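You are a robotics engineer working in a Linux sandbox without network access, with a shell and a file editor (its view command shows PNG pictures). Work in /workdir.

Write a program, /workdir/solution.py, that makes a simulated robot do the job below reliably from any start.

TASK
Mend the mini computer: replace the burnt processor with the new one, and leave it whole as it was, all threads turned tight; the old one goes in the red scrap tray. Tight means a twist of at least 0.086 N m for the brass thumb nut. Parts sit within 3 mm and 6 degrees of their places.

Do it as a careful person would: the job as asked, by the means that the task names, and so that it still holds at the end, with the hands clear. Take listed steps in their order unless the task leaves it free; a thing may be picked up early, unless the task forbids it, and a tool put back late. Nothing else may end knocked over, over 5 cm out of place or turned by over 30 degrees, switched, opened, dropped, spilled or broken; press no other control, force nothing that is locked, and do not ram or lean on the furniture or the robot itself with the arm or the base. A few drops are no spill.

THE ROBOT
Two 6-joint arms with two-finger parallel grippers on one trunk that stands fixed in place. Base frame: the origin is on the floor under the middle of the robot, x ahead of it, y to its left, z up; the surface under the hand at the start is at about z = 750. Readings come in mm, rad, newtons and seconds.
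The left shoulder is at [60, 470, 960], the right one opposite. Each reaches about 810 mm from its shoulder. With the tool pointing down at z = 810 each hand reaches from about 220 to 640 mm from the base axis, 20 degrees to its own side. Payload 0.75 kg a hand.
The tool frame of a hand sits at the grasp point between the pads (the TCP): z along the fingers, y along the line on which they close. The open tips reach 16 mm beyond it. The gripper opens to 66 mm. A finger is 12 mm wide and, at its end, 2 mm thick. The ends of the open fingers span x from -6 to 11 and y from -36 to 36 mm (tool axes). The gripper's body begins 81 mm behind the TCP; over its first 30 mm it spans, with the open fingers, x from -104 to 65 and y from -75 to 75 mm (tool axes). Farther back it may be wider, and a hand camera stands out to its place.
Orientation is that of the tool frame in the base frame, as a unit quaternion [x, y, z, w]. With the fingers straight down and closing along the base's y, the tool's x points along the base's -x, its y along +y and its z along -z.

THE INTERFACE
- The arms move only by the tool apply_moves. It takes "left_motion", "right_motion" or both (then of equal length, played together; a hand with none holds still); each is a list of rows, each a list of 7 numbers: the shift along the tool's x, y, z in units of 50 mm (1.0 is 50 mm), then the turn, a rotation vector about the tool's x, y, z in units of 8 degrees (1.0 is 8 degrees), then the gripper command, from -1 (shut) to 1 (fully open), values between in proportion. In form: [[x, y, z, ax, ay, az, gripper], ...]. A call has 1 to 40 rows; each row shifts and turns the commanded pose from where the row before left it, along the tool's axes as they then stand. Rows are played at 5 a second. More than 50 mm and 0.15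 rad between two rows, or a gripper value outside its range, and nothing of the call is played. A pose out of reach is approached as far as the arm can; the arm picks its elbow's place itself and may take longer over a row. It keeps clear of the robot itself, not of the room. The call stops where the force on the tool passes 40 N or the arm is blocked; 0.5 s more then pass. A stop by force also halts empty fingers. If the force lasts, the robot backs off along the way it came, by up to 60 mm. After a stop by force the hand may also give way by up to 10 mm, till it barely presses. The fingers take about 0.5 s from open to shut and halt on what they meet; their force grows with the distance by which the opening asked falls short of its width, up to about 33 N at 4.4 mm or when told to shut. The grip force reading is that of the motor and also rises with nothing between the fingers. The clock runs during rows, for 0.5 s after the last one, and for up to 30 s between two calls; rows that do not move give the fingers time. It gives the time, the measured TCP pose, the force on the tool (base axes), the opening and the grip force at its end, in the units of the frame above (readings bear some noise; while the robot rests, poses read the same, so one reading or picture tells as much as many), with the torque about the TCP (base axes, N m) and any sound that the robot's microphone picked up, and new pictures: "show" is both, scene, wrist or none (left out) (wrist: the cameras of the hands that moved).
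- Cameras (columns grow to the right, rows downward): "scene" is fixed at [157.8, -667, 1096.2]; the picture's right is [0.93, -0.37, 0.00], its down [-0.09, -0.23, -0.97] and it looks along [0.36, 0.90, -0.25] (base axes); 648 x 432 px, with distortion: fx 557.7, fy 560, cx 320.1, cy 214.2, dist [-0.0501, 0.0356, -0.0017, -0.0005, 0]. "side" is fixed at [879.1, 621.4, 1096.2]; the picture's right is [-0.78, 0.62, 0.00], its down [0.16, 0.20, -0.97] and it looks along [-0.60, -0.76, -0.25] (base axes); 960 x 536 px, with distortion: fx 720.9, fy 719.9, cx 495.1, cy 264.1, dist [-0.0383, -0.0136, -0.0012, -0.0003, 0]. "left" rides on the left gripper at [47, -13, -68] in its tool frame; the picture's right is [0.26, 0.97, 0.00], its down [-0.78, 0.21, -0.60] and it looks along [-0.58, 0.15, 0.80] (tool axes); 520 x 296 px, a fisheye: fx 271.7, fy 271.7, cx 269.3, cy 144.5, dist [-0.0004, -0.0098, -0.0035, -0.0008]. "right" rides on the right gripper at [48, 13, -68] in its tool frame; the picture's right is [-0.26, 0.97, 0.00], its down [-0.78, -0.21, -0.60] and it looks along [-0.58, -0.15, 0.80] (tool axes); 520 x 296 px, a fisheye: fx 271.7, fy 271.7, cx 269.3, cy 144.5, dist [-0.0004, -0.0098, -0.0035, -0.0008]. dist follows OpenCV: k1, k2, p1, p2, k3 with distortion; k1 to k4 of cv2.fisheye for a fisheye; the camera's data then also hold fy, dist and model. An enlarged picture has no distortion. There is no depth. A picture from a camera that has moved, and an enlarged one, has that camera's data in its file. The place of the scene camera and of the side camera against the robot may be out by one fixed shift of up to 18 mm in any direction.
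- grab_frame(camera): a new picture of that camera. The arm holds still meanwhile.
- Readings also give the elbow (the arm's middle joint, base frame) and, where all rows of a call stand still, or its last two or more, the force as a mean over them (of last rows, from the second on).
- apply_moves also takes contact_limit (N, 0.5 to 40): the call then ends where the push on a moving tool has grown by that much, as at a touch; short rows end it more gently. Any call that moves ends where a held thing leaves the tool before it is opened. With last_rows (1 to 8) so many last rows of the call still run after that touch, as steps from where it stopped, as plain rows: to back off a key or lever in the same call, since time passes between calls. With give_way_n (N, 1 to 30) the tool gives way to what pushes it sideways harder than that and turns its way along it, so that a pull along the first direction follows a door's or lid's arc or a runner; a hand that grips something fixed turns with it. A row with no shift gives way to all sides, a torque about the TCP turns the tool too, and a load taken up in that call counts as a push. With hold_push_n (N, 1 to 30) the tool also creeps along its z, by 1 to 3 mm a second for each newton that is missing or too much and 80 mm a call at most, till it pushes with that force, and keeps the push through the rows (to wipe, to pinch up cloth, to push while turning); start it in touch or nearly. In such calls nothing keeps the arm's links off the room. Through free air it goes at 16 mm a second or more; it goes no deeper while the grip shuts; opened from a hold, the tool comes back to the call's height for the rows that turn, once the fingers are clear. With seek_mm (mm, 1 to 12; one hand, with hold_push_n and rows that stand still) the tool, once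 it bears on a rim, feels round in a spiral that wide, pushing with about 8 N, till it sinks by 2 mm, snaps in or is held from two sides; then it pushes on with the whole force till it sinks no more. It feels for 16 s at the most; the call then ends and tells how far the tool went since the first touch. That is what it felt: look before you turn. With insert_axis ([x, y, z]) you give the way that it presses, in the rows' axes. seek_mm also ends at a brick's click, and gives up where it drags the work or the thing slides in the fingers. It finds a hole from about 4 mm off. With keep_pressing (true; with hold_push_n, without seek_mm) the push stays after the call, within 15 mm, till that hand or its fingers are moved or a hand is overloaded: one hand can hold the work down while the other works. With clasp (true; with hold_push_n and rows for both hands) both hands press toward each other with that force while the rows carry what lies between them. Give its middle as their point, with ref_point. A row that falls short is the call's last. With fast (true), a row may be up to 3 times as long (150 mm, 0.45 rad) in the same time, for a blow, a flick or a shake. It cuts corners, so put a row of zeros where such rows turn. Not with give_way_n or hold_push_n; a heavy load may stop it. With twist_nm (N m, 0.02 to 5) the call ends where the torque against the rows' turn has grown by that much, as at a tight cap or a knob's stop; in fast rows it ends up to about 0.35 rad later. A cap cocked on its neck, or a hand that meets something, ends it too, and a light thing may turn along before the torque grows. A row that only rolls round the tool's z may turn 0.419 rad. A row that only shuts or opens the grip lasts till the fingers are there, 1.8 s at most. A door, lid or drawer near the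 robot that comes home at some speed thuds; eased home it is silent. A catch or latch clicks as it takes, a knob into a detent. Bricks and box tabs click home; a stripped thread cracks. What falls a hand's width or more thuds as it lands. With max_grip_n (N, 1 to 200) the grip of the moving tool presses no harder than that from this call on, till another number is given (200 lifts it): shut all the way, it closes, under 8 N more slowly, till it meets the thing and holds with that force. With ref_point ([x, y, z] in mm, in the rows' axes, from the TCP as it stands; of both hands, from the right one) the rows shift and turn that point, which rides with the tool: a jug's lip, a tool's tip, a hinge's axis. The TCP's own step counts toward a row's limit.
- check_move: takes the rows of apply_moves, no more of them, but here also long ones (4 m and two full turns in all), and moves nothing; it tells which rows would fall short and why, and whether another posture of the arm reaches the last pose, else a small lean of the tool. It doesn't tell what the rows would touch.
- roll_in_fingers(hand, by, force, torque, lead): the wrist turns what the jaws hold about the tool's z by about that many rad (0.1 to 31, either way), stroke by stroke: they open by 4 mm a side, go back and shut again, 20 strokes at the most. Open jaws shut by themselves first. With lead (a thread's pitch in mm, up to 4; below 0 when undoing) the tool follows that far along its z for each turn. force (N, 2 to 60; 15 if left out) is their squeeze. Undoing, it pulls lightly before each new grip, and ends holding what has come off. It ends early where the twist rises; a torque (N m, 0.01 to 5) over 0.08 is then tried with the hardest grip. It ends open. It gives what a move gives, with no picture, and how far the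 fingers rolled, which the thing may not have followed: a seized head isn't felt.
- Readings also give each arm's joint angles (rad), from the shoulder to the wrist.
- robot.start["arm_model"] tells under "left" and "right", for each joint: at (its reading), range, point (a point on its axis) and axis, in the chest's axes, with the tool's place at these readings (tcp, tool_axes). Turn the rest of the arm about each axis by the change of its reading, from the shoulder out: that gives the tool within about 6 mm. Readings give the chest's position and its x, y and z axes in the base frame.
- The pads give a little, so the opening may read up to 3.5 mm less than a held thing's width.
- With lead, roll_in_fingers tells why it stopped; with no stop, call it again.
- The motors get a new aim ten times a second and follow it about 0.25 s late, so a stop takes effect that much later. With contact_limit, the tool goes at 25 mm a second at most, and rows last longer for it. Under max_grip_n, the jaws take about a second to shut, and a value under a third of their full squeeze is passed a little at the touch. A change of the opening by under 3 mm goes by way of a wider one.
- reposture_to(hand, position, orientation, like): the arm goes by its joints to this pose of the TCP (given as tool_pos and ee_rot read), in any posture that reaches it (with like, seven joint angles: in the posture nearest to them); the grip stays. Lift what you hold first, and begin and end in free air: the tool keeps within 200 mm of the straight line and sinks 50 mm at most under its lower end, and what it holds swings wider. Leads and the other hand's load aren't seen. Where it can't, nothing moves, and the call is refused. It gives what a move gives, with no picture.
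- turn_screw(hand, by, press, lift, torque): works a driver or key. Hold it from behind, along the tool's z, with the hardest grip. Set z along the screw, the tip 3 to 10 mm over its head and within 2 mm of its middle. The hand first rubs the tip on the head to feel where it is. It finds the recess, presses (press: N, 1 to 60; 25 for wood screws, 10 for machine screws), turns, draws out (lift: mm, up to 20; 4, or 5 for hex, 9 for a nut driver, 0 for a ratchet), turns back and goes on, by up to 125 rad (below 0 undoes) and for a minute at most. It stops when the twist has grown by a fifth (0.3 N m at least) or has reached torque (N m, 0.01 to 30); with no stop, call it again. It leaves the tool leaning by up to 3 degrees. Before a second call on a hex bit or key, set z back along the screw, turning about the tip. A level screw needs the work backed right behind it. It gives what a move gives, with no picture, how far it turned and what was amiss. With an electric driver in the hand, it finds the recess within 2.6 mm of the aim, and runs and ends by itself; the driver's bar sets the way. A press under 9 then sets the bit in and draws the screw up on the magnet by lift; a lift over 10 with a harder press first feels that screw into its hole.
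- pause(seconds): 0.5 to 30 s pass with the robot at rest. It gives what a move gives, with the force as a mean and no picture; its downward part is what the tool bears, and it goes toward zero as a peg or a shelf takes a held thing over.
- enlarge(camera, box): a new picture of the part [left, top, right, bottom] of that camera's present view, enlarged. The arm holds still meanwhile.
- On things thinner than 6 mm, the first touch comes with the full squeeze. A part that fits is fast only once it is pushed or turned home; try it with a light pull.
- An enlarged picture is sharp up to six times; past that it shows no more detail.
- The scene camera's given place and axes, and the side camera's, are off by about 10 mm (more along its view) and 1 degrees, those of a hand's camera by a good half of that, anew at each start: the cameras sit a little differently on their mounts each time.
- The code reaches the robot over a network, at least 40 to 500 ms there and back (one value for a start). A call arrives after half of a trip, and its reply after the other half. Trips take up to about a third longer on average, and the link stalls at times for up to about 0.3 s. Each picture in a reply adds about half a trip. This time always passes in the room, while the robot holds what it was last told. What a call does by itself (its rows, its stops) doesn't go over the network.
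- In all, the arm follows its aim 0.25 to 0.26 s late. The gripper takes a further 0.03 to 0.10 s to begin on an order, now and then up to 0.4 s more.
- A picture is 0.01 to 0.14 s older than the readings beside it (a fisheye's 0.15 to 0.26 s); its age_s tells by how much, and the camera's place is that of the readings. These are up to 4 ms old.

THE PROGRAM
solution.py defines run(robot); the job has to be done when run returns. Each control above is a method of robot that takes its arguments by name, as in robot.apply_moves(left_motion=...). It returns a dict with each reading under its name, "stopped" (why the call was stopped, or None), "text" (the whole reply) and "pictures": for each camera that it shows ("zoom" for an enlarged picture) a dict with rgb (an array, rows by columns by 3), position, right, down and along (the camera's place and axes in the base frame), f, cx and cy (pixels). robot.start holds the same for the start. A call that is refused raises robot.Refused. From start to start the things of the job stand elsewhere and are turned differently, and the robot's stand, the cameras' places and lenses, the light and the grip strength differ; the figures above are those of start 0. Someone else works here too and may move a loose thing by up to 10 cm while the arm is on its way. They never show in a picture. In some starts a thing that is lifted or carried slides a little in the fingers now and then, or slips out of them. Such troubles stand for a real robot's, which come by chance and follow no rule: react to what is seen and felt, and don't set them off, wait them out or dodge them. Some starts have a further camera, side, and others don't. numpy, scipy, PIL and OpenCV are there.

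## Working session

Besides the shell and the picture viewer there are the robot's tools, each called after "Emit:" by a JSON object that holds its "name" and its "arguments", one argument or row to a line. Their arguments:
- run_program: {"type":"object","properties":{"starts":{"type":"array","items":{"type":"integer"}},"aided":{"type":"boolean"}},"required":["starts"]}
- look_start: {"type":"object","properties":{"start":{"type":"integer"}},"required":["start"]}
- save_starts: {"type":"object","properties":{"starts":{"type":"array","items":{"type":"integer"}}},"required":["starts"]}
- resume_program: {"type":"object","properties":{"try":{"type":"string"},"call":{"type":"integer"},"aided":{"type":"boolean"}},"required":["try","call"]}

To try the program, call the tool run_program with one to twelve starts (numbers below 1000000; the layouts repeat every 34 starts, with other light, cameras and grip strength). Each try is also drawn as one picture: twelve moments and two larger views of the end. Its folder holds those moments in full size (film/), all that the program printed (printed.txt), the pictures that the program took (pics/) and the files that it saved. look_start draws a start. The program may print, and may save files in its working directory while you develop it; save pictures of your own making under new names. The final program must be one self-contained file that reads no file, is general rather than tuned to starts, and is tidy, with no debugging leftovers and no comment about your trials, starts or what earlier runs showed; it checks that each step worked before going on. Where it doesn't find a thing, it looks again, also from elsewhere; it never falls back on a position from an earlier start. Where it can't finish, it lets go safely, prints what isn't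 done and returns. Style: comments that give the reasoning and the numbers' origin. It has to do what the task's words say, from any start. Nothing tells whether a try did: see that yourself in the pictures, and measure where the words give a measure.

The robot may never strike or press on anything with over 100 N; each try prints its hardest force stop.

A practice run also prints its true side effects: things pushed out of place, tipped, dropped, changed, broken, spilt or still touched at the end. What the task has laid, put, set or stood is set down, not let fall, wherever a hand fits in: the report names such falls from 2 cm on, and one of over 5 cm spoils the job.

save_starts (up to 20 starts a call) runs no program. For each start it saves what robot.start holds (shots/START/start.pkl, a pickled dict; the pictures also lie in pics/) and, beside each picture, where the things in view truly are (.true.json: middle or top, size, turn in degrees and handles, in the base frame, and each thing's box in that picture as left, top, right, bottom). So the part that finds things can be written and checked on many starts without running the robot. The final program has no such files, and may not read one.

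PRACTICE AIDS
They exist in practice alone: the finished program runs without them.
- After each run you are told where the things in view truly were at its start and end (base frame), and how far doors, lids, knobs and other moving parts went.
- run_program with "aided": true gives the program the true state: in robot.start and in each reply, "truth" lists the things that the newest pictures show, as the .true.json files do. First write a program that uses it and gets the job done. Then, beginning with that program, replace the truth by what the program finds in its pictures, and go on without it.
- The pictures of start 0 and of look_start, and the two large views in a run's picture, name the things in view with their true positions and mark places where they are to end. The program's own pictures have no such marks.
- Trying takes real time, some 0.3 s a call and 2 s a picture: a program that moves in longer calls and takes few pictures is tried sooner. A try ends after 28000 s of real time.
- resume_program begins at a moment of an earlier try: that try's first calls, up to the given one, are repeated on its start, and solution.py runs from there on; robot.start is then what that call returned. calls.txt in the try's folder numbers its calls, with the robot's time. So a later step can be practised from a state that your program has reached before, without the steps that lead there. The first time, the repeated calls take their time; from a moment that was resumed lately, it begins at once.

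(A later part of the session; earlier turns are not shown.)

View /tmp/m.png

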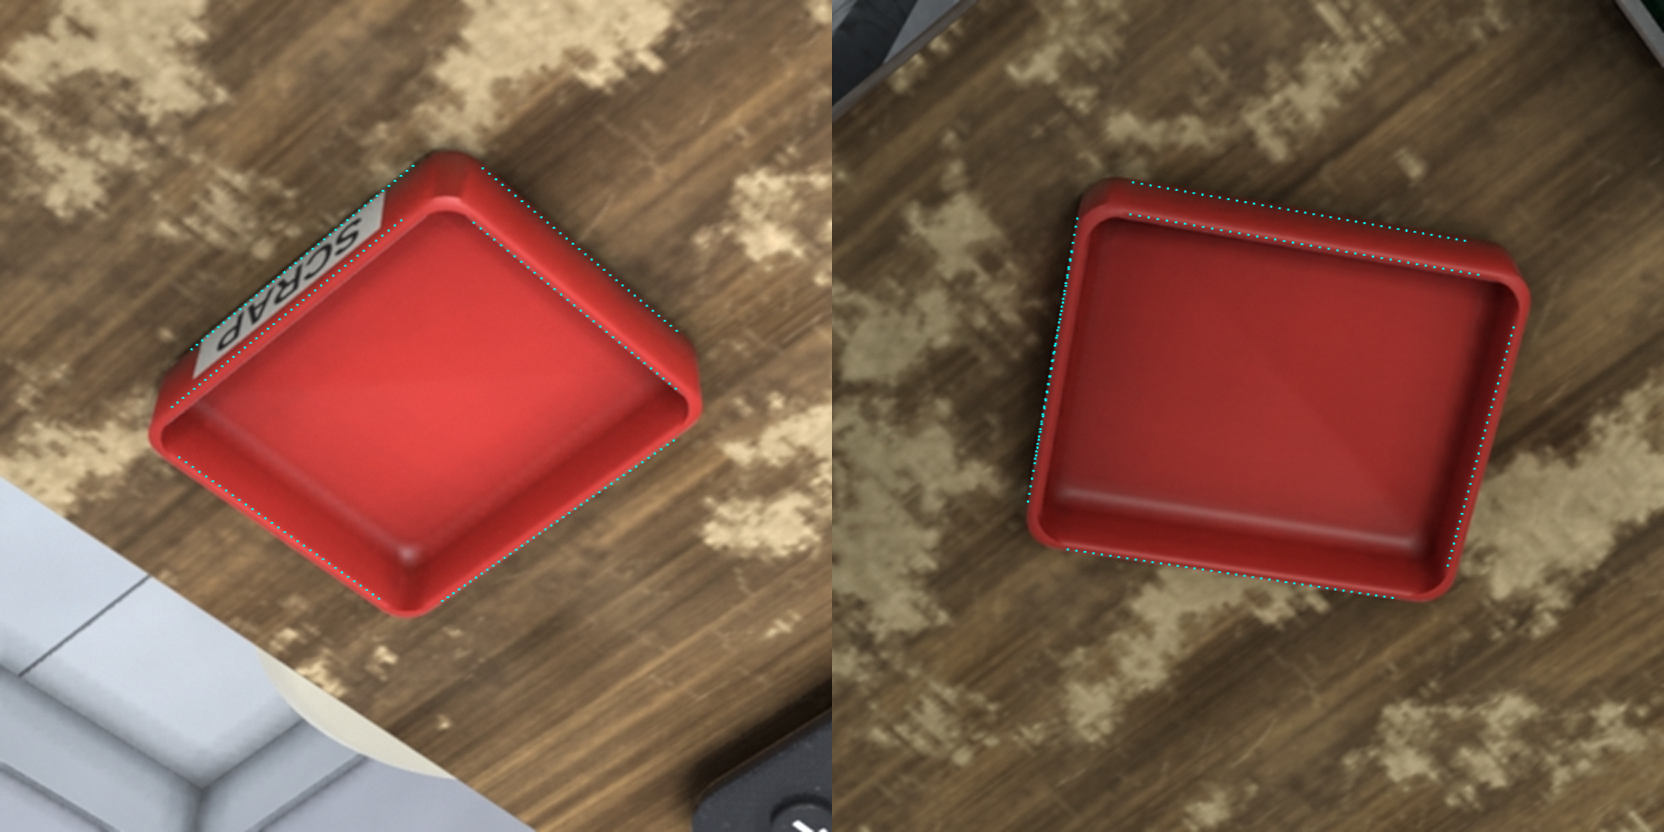

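```bash
cd /workdir; ls; wc -l src/*.py; cat solution.py; cat x.py
```

```text
dev
pics
runs
shots
solution.py
src
start0
  314 src/a_geometry.py
  204 src/b_fit.py
  174 src/c_models.py
  245 src/d_arm.py
  182 src/e_things.py
  194 src/f_looking.py
  102 src/g_planning.py
  198 src/h_handling.py
  147 src/i_job.py
 1760 total
import sys; sys.path.insert(0,'/workdir/dev')
from x import *
def run(robot): drive(robot,0,3)cat: x.py: No such file or directory
```

```bash
cd /workdir; cat src/a_geometry.py src/b_fit.py
```

```text
import copy

import cv2
import numpy as np
from scipy import ndimage
from scipy.optimize import least_squares
from scipy.spatial import ConvexHull
from scipy.spatial.transform import Rotation


# ----------------------------------------------------------------------------
# Poses: 4 x 4 matrices, millimetres
# ----------------------------------------------------------------------------

def pose(position=(0, 0, 0), rotation=None):
    T = np.eye(4)
    T[:3, 3] = position
    if rotation is not None:
        T[:3, :3] = rotation
    return T


def turn(rotvec):
    return Rotation.from_rotvec(rotvec).as_matrix()


def turn_of(R):
    return Rotation.from_matrix(R[:3, :3]).as_rotvec()


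def flat(x, y, z, yaw=0.0):
    """The pose of a thing that lies level."""
    return pose((x, y, z), turn((0, 0, yaw)))


def inv(T):
    return pose(-T[:3, :3].T @ T[:3, 3], T[:3, :3].T)


def apply(T, points):
    return np.asarray(points, float) @ T[:3, :3].T + T[:3, 3]


def nudge(T, step):
    """T shifted by step[:3] and turned by step[3:], both in its own axes."""
    return T @ pose(step[:3], turn(step[3:]))


def gap_between(A, B):
    """The step with which nudge() takes A to B."""
    D = inv(A) @ B
    return np.r_[D[:3, 3], turn_of(D)]


def yaw_of(T):
    return float(np.arctan2(T[1, 0] - T[0, 1], T[0, 0] + T[1, 1]))


def level(T):
    return flat(*T[:3, 3], yaw_of(T))


def tilt_of(T):
    return float(np.arccos(np.clip(T[2, 2], -1, 1)))


def wrap(angle, period=2 * np.pi):
    return (angle + period / 2) % period - period / 2


def unit(v):
    return v / np.maximum(np.linalg.norm(v, axis=-1, keepdims=True), 1e-9)


DEG = np.pi / 180


# ----------------------------------------------------------------------------
# Pictures
# ----------------------------------------------------------------------------

FAINT_EDGE = 3.0        # slope of tone per pixel; the cameras' grain alone gives about 1

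# Ranges of log(red / green), log(blue / green) and log(green / its median), read off the things' pictures.
ANY = (-9, 9)
TINTS = {"wood": ((-0.03, 0.48), (-0.62, -0.13), ANY),
         "green": ((-9, -0.12), (-9, 0.0), ANY),
         "blue": ((-9, -0.12), (0.2, 9), ANY),
         "red": ((0.6, 9), (-0.35, 0.35), ANY),
         "yellow": ((-0.15, 0.5), (-9, -0.5), ANY),
         "grey": ((-0.1, 0.1), (-0.14, 0.17), ANY),
         "pale": ((-0.1, 0.1), (-0.16, 0.12), (0.25, 9)),
         "dark": ((-0.2, 0.16), (-0.17, 0.3), (-9, -0.2))}


class Picture:
    """A picture with its lens. All points are given in the camera's own axes."""

    def __init__(self, data, cast=np.zeros(2)):
        self.rgb, self.cast = np.ascontiguousarray(data["rgb"]), cast
        self.height, self.width = self.rgb.shape[:2]
        self.f = np.array([data["f"], data.get("fy", data["f"])], float)
        self.centre = np.array([data["cx"], data["cy"]], float)
        self.model, self.dist = data.get("model"), data.get("dist")
        axes = np.array([data["right"], data["down"], data["along"]], float).T
        self.told_pose = pose(data["position"], Rotation.from_matrix(axes).as_matrix())
        self.tone = cv2.GaussianBlur(self.rgb.astype(np.float32), (0, 0), 0.7)
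        self.maps = {}

    def project(self, v):
        r, z = np.hypot(v[..., 0], v[..., 1]), v[..., 2]
        k = self.dist
        if self.model == "fisheye":
            angle = np.arctan2(r, z)
            a2 = angle ** 2
            radius = angle * (1 + a2 * (k[0] + a2 * (k[1] + a2 * (k[2] + a2 * k[3]))))
            xy, seen = v[..., :2] * (radius / np.maximum(r, 1e-9))[..., None], angle < 1.05
        else:
            xy, seen = v[..., :2] / np.maximum(z, 1e-3)[..., None], z > 1
            if k is not None:
                x, y = xy[..., 0], xy[..., 1]
                r2 = x * x + y * y
                s = 1 + r2 * (k[0] + r2 * (k[1] + r2 * k[4]))
                xy = np.stack([x * s + 2 * k[2] * x * y + k[3] * (r2 + 2 * x * x),
                               y * s + 2 * k[3] * x * y + k[2] * (r2 + 2 * y * y)], -1)
                seen &= r2 < 1
        return np.where(seen[..., None], xy * self.f + self.centre, -1e4)

    def rays(self, pixels):
        """Unit rays through pixels: project() undone by iteration."""
        want = (np.asarray(pixels, float) - self.centre) / self.f
        xy = want.copy()
        for _ in range(8):
            if self.model == "fisheye":
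                angle = np.linalg.norm(xy, axis=-1, keepdims=True)
                v = np.concatenate([xy * np.sinc(angle / np.pi), np.cos(angle)], -1)
            else:
                v = np.concatenate([xy, np.ones_like(xy[..., :1])], -1)
            got = self.project(v * 100)
            xy += np.where(got > -1e4, want - (got - self.centre) / self.f, 0)
        return unit(v)

    def holds(self, pixels, margin=2):
        return np.all((pixels >= margin) & (pixels <= np.array([self.width, self.height]) - 1 - margin), -1)

    def sample(self, pixels, image=None):
        """Values at a two-dimensional array of pixel places."""
        pixels = pixels.astype(np.float32)
        return cv2.remap(self.tone if image is None else image, pixels[..., 0], pixels[..., 1],
                         cv2.INTER_LINEAR, borderMode=cv2.BORDER_REPLICATE)

    def shades(self):
        """The three logarithms that TINTS speaks of, without the camera's colour cast."""
        red, green, blue = np.moveaxis(np.log(self.tone + 6), -1, 0)
        return red - green - self.cast[0], blue - green - self.cast[1], green - np.median(green)

    def tint(self, name):
        """How well each pixel has that colour, from 0 to 1."""
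        inside = [np.minimum(shade - low, high - shade) for shade, (low, high) in zip(self.shades(), TINTS[name])]
        return np.clip(0.5 + np.min(inside, 0) / 0.08, 0, 1).astype(np.float32)

    def edge_maps(self, blur):
        """For eight directions of the normal: how much each pixel stands out as being near such an edge."""
        blur = round(blur * 2) / 2
        if blur not in self.maps:
            tone = cv2.GaussianBlur(16 * np.sqrt(self.tone + 4), (0, 0), max(0.5, blur / 5))
            gx, gy = (cv2.Sobel(tone, cv2.CV_32F, *d, scale=1 / 8) for d in ((1, 0), (0, 1)))
            xx, xy, yy = (cv2.GaussianBlur((a * b).sum(-1), (0, 0), 1.5) for a, b in ((gx, gx), (gx, gy), (gy, gy)))
            maps = []
            for a in np.arange(8) * np.pi / 4:
                energy = np.maximum((xx - yy) * np.cos(a) + 2 * xy * np.sin(a) - 0.6 * (xx + yy), 0).astype(np.float32)
                strong = cv2.GaussianBlur(energy / (energy + 1.6 * FAINT_EDGE ** 2), (0, 0), blur)
                maps.append(strong - cv2.GaussianBlur(strong, (0, 0), 3 * blur + 3))
            self.maps[blur] = np.array(maps)
        return self.maps[blur]


# ----------------------------------------------------------------------------
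# Shapes: convex solids that hide things, and edges to look for
# ----------------------------------------------------------------------------

class Shape:
    """Edges come in strokes. A stroke has a tag, and a sense: 1 if it is lighter on its left (the inside of an
    outline, seen from above), -1 if darker, 0 if that depends on the light. Spots are points of known colour."""

    def __init__(self, spacing=1.5):
        self.spacing = spacing
        self.solids, self.rods, self.spots = [], [], []
        self.points, self.tangents, self.strokes = np.zeros((0, 3)), np.zeros((0, 3)), np.zeros(0, int)
        self.tags, self.senses = [], []

    def _stroke(self, points, tangents, tag, sense):
        self.points = np.vstack([self.points, points])
        self.tangents = np.vstack([self.tangents, unit(tangents)])
        self.strokes = np.r_[self.strokes, np.full(len(points), len(self.tags))]
        self.tags.append(tag)
        self.senses.append(sense)

    def line(self, a, b, tag, sense=0):
        a, b = np.array(a, float), np.array(b, float)
        n = max(1, round(np.linalg.norm(b - a) / self.spacing))
        self._stroke(a + np.outer((np.arange(n) + 0.5) / n, b - a), np.tile(b - a, (n, 1)), tag, sense)

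    def outline(self, corners, z, tag, sense=0):
        for a, b in zip(corners, np.roll(corners, -1, 0)):
            self.line((*a, z), (*b, z), tag, sense)

    def circle(self, x, y, z, radius, tag, sense=0):
        a = np.linspace(0, 2 * np.pi, max(12, round(2 * np.pi * radius / self.spacing)), endpoint=False)
        c, s = np.cos(a), np.sin(a)
        self._stroke(np.c_[x + radius * c, y + radius * s, z + 0 * a], np.c_[-s, c, 0 * a], tag, sense)

    def paint(self, places, z, tint):
        self.spots.append((tint, np.c_[np.reshape(places, (-1, 2)), np.full(np.size(places) // 2, z)]))

    def solid(self, vertices):
        vertices = np.asarray(vertices, float)
        planes = np.unique(ConvexHull(vertices).equations.round(4), axis=0)
        middle = vertices.mean(0)
        self.solids.append((planes, middle, np.linalg.norm(vertices - middle, axis=1).max()))

    def prism(self, corners, z0, z1, top=None, foot=None, sense=0):
        """An upright prism; top and foot are the tags of those of its edges that are looked for."""
        self.solid([(*c, z) for c in corners for z in (z0, z1)])
        if top:
            self.outline(corners, z1, top, sense)
        if foot:
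            self.outline(corners, z0, foot)

    def rod(self, x, y, radius, z0, z1, top=None, foot=None, sides=None, sense=0):
        """An upright cylinder. Where its sides' outline lies depends on the view."""
        self.prism(polygon(x, y, radius, 12), z0, z1)
        if top:
            self.circle(x, y, z1, radius, top, sense)
        if foot:
            self.circle(x, y, z0, radius, foot)
        if sides:
            self.rods.append((x, y, radius, z0, z1, len(self.tags)))
            self.tags += [sides, sides]
            self.senses += [0, 0]

    def add(self, other, T, tags):
        """Takes in another shape that stands at T, with those of its edges that bear one of the tags."""
        for planes, middle, radius in other.solids:
            normals = planes[:, :3] @ T[:3, :3].T
            self.solids.append((np.c_[normals, planes[:, 3] - normals @ T[:3, 3]], apply(T, middle), radius))
        for stroke, (tag, sense) in enumerate(zip(other.tags, other.senses)):
            mine = other.strokes == stroke
            if tag in tags and mine.any():
                self._stroke(apply(T, other.points[mine]), other.tangents[mine] @ T[:3, :3].T, tag, sense)
        self.spots += [(tint, apply(T, points)) for tint, points in other.spots]

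    def top_spots(self):
        """The spots that show from above."""
        shown = [(tint, points[~self.hides(np.array([0, 0, 2000.0]), points)]) for tint, points in self.spots]
        return [(tint, points) for tint, points in shown if len(points)]

    def edges(self, eye):
        """Points, tangents and stroke numbers of all edges, seen from the point eye."""
        points, tangents, strokes = [self.points], [self.tangents], [self.strokes]
        for x, y, radius, z0, z1, stroke in self.rods:
            n = max(1, round((z1 - z0) / self.spacing))
            dx, dy = eye[0] - x, eye[1] - y
            if np.hypot(dx, dy) < 1.5 * radius:
                continue
            for k, side in enumerate((-1, 1)):
                a = np.arctan2(dy, dx) + side * np.arccos(radius / np.hypot(dx, dy))
                points.append(np.c_[np.full(n, x + radius * np.cos(a)), np.full(n, y + radius * np.sin(a)),
                                    z0 + (z1 - z0) * (np.arange(n) + 0.5) / n])
                tangents.append(np.tile([0.0, 0, 1], (n, 1)))
                strokes.append(np.full(n, stroke + k))
        return np.vstack(points), np.vstack(tangents), np.concatenate(strokes)

    def hides(self, eye, points, swell=-0.05):
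        """Which points lie behind one of the solids, each made larger by swell."""
        hidden = np.zeros(len(points), bool)
        way = points - eye
        length = np.linalg.norm(way, axis=1)
        for planes, middle, radius in self.solids:
            along = way @ (middle - eye) / length
            near = ~hidden & (np.sum((middle - eye) ** 2) - along ** 2 < (radius + abs(swell)) ** 2)
            if not near.any():
                continue
            rate = way[near] @ planes[:, :3].T
            room = swell - planes[:, 3] - planes[:, :3] @ eye
            rate[np.abs(rate) < 1e-9] = 1e-9
            t = room / rate
            enter = np.where(rate < 0, t, 0).max(1)
            hidden[near] = enter < np.where(rate >= 0, t, 1).min(1).clip(max=1)
        return hidden


def rectangle(x, y, length, width):
    return np.array([(x + a * length / 2, y + b * width / 2) for a, b in CORNERS])


def patch(x, y, length, width, pitch):
    """Points spread over a rectangle, its edges included."""
    xs, ys = (np.linspace(c - size / 2, c + size / 2, 1 + int(np.ceil(size / pitch))) for c, size in ((x, length), (y, width)))
    return np.array([(a, b) for a in xs for b in ys])


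def border(length, width, pitch):
    """Points along the edge of a rectangle round the origin."""
    points = patch(0, 0, length, width, pitch)
    return points[np.any(np.abs(points) > np.array([length, width]) / 2 - 1e-6, 1)]


def polygon(x, y, radius, n, start=0.0):
    a = start + np.arange(n) * 2 * np.pi / n
    return np.c_[x + radius * np.cos(a), y + radius * np.sin(a)]


CORNERS = ((-1, -1), (1, -1), (1, 1), (-1, 1))


# ----------------------------------------------------------------------------
# Fitting a shape's edges to pictures
# ----------------------------------------------------------------------------

def twist_matrix(T):
    """Takes a small step in the axes of T to the same step in the axes that T is given in."""
    R, p = T[:3, :3], T[:3, 3]
    return np.block([[R, np.cross(p, R.T).T], [np.zeros((3, 3)), R]])


def spread(shift, angle, frame=None):
    """The covariance of a step from its standard deviations (mm, degrees) in the axes of frame."""
    C = np.diag(np.r_[np.broadcast_to(shift, 3), np.broadcast_to(angle, 3) * DEG] ** 2)
    if frame is not None:
        C = twist_matrix(frame) @ C @ twist_matrix(frame).T
    return C


class View:
    """A picture, the camera's pose in some frame, and what may hide edges: (shape, pose, swell) in that frame."""

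    def __init__(self, picture, camera, hiders=()):
        self.picture, self.camera, self.hiders = picture, camera, list(hiders)

    def edges(self, shape, T, tags=None):
        """The edge points in sight: strokes, points, pixels, normals and the pixels' rates with a step of T."""
        picture, eye = self.picture, self.camera[:3, 3]
        to_camera = inv(self.camera) @ T
        points, tangents, strokes = shape.edges(apply(inv(T), eye))
        pixels = picture.project(apply(to_camera, points))
        keep = picture.holds(pixels, 4)
        if tags is not None:
            keep &= np.array([tag in tags for tag in shape.tags])[strokes]
        for other, where, swell in [(shape, T, -0.05)] + self.hiders:
            keep[keep] = ~other.hides(apply(inv(where), eye), apply(inv(where) @ T, points[keep]), swell)
        points, tangents, strokes, pixels = points[keep], tangents[keep], strokes[keep], pixels[keep]
        rate = np.stack([picture.project(apply(to_camera, points + 0.01 * axis)) - pixels
                         for axis in np.eye(3)], -1) * 100
        along = np.einsum("nij,nj->ni", rate, tangents)
        scale = np.linalg.norm(rate, axis=(1, 2)) / np.sqrt(2)
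        rate = np.concatenate([rate, np.cross(points[:, None], rate)], -1)
        normals = unit(along)[:, ::-1] * (-1, 1)
        keep = np.linalg.norm(along, axis=1) > 0.2 * scale     # an edge seen end on shows no line
        return strokes[keep], points[keep], pixels[keep], normals[keep], rate[keep], scale[keep]

    def plan(self, image, x, y, z):
        """The image as it falls on a level grid of points; NaN where these are out of sight."""
        points = np.stack([x, y, np.full_like(x, z)], -1)
        pixels = self.picture.project(apply(inv(self.camera), points))
        seen = self.picture.holds(pixels)
        for other, where, swell in self.hiders:
            seen[seen] = ~other.hides(apply(inv(where), self.camera[:3, 3]), apply(inv(where), points[seen]), swell + 1.5)
        return np.where(seen, self.picture.sample(pixels, image), np.nan).astype(np.float32)

    def peaks(self, pixels, normals, senses, reach):
        """Across each edge point: the offsets (px) of the steps in tone, and how sure each is (0 to 1)."""
        across = np.arange(-reach - 2, reach + 3, dtype=float)
        line = pixels[:, None] + across[:, None] * normals[:, None]
        along = (normals[:, ::-1] * (1, -1))[:, None]
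        tone = sum(self.picture.sample(line + k * along) for k in (-3, -1.5, 0, 1.5, 3)) / 5
        change = (tone[:, 2:] - tone[:, :-2]) / 2
        slope = np.linalg.norm(change, axis=-1) * (change.sum(-1) * senses[:, None] <= 0)
        before, here, after = slope[:, :-2], slope[:, 1:-1], slope[:, 2:]
        peak = (here > before) & (here >= after) & self.picture.holds(line[:, 2:-2])
        offsets = across[2:-2] + np.where(peak, (after - before) / np.maximum(4 * here - 2 * before - 2 * after, 1e-6), 0)
        # Between dark faces a smaller step counts: it is weighed as a step in the tone's square root.
        strength = here ** 2 * 64 / (tone[:, 2:-2].mean(-1) + 4)
        return offsets, peak * strength / (strength + FAINT_EDGE ** 2)


class Fit:
    """A fitted pose, its covariance (a step in its own axes), and the share of its edges that were found."""

    def __init__(self, T, covariance, found, tags):
        self.T, self.covariance, self.found, self.tags = T, covariance, found, tags
        self.count = len(found)
        self.score = float(found.mean()) if len(found) else 0.0

    def share(self, *tags):
        mine = np.isin(self.tags, tags)
        return float(self.found[mine].mean()) if mine.sum() >= 4 else 0.0


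def refine(views, shape, T, prior, covariance, slack, tags=None):
    """Pulls the shape's edges onto the nearest edges in the views, from slack (mm) off at the most.

    Each point is drawn to a weighted mean of the steps in tone across it. The window narrows from
    round to round, so that single strong edges nearby don't catch the fit early.
    """
    information = np.linalg.inv(covariance)
    windows = np.geomspace(max(slack, 0.3) / 1.5, 0.08, 4 + int(2 * np.log2(max(slack, 0.3) / 0.3)))
    for group in np.array_split(windows, max(2, len(windows) // 3)):
        parts = []
        for k, view in enumerate(views):
            strokes, _, pixels, normals, rate, scale = view.edges(shape, T, tags)
            if len(strokes):
                parts.append((strokes, np.einsum("ni,nij->nj", normals, rate), scale, pixels, normals, view))
        if not parts:
            return Fit(T, covariance, np.zeros(0), np.zeros(0, str))
        strokes, J, scale = (np.concatenate([part[i] for part in parts]) for i in range(3))
        reach = int(min(60, 3 + 2.5 * group[0] * np.median(scale)))
        steps = [view.peaks(pixels, normals, np.array(shape.senses)[own], reach) for own, _, _, pixels, normals, view in parts]
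        offsets, sure = (np.concatenate(x) for x in zip(*steps))
        # The points of one edge share its errors of about 0.07 mm, so a long edge doesn't count without end.
        variance = 0.4 ** 2 + np.bincount(strokes)[strokes] * (0.07 * scale) ** 2
        drift, step = gap_between(prior, T), np.zeros(6)
        for window in np.repeat(group, 3):
            width = np.maximum(window * scale, 0.8)[:, None]
            weight = sure * np.exp(-0.5 * ((offsets - (J @ step)[:, None]) / width) ** 2)
            total = weight.sum(1)
            aim = (weight * offsets).sum(1) / np.maximum(total, 1e-9)
            scatter = (weight * (offsets - aim[:, None]) ** 2).sum(1) / np.maximum(total, 1e-9)
            trust = total / (total + 0.3) / (variance + scatter)
            H = J.T @ (J * trust[:, None]) + information
            step = np.linalg.solve(H, J.T @ (trust * aim) - information @ drift)
        T = nudge(T, step)
    width = np.maximum(0.15 * scale, 0.9)[:, None]
    found = (sure * np.exp(-0.5 * ((offsets - (J @ step)[:, None]) / width) ** 2)).max(1)
    return Fit(T, np.linalg.inv(H), found, np.array(shape.tags)[strokes])


def screw(steps):
    """The poses that a constant screw motion by each step leads to: turns about far axes stay exact."""
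    v, w = steps[:, :3], steps[:, 3:]
    angle = np.maximum(np.linalg.norm(w, axis=1, keepdims=True), 1e-4)
    wv = np.cross(w, v)
    return turn(w), v + (1 - np.cos(angle)) / angle ** 2 * wv + (angle - np.sin(angle)) / angle ** 3 * np.cross(w, wv)


def scan(view, shape, T, covariance, tags, budget, keep):
    """The likeliest poses within 3 standard deviations of T, the grid's pitch (mm) and the uncertainty it leaves.

    The poses tried form a grid along those directions of the uncertainty that move the edges most.
    """
    _, points, pixels, normals, rate, scale = view.edges(shape, T, tags)
    if len(points) < 10:
        return [], 0.0, covariance
    few = slice(None, None, 1 + len(points) // 160)
    points, normals, rate, scale = points[few], normals[few], rate[few], np.median(scale)
    root = np.linalg.cholesky(covariance)
    _, effect, axes = np.linalg.svd(rate.reshape(-1, 6) @ root / np.sqrt(len(points)), full_matrices=False)
    axes = axes @ root.T
    pitch = 3.0
    while np.prod(2 * np.round(3 * effect / pitch) + 1) > budget:
        pitch *= 1.1
    counts = np.round(3 * effect / pitch).astype(int)
    grid = np.stack(np.meshgrid(*[np.arange(-n, n + 1) * pitch / e for n, e in zip(counts, effect)], indexing="ij"), -1)
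    inside = np.linalg.norm(grid, axis=-1) < 3.7
    R, p = screw(grid[inside] @ axes)
    moved = apply(inv(view.camera) @ T, points @ R.transpose(0, 2, 1) + p[:, None]).astype(np.float32)
    pixels = view.picture.project(moved)
    seen = view.picture.holds(pixels, 0)
    u, v = np.moveaxis(np.where(seen[..., None], pixels + 0.5, 0).astype(int), -1, 0)
    sectors = np.round(np.arctan2(normals[:, 1], normals[:, 0]) / (np.pi / 8)).astype(int) % 8
    scores, index = np.zeros(inside.shape), np.zeros(inside.shape, int)
    scores[inside] = (view.picture.edge_maps(0.5 * pitch)[sectors, v, u] * seen).mean(1)
    index[inside] = np.arange(len(p))
    tops = np.argwhere((scores == ndimage.maximum_filter(scores, 3)) & (scores > 0))
    tops = sorted(map(tuple, tops), key=lambda top: -scores[top])[:keep]
    left = axes.T @ np.diag(np.minimum(1, 0.6 * pitch / effect) ** 2) @ axes
    return [T @ pose(p[index[top]], R[index[top]]) for top in tops], pitch / scale, left


def locate(views, shape, T, covariance, tags=None, budget=20000):
    """The best fit of the shape near T, however many edges of other things lie between."""
    view = views[0]
    starts, pitch, left = scan(view, shape, T, covariance, tags, budget, 5)
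    fits = [refine(views, shape, start, T, covariance, max(0.6, 1.2 * pitch), tags) for start in [T] + starts]
    if pitch > 1.5:
        # A coarse grid tells roughly where to look: a finer one goes round each of its best places.
        for start in starts:
            nearer, fine, _ = scan(view, shape, start, left, tags, budget // 3, 2)
            fits += [refine(views, shape, near, T, covariance, max(0.6, 1.2 * fine), tags) for near in nearer]
    most = max(1, np.median([fit.count for fit in fits]))
    best = max(fits, key=lambda fit: fit.score * min(1, fit.count / most))
    return refine(views, shape, best.T, T, covariance, 0.6, tags)


def search(view, spots, base, centre, reach, size, period, least, keep=3):
    """The level poses at the height base, within reach of centre, at which the spots best meet their colours.

    The score is the geometric mean over the colours, so that each of them has to be there.
    """
    pitch = float(np.clip(size / 25, 2, 5))
    steps = np.arange(-reach, reach + pitch, pitch)
    x, y = np.meshgrid(centre[0] + steps, centre[1] + steps, indexing="ij")
    yaws = np.arange(0, period or 1e-9, 10 * DEG)
    scores = np.ones((len(yaws), *x.shape), np.float32)
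    for tint, points in spots:
        layer = np.nan_to_num(view.plan(view.picture.tint(tint), x, y, base + points[0, 2]), nan=0.15)
        for k, yaw in enumerate(yaws):
            cells = np.round((points @ turn((0, 0, -yaw)))[:, :2] / pitch).astype(int)
            middle = np.abs(cells).max()
            kernel = np.zeros((2 * middle + 1,) * 2, np.float32)
            np.add.at(kernel, tuple((cells + middle).T), 1 / len(cells))
            scores[k] *= cv2.filter2D(layer, -1, kernel, borderType=cv2.BORDER_CONSTANT) + 0.01
    best, turned, found = scores.max(0) ** (1 / len(spots)), scores.argmax(0), []
    while len(found) < keep and best.max() > least:
        cell = np.unravel_index(best.argmax(), best.shape)
        found.append((flat(x[cell], y[cell], base, yaws[turned[cell]]), float(best[cell])))
        best[np.hypot(x - x[cell], y - y[cell]) < size / 2] = 0
    return found
```

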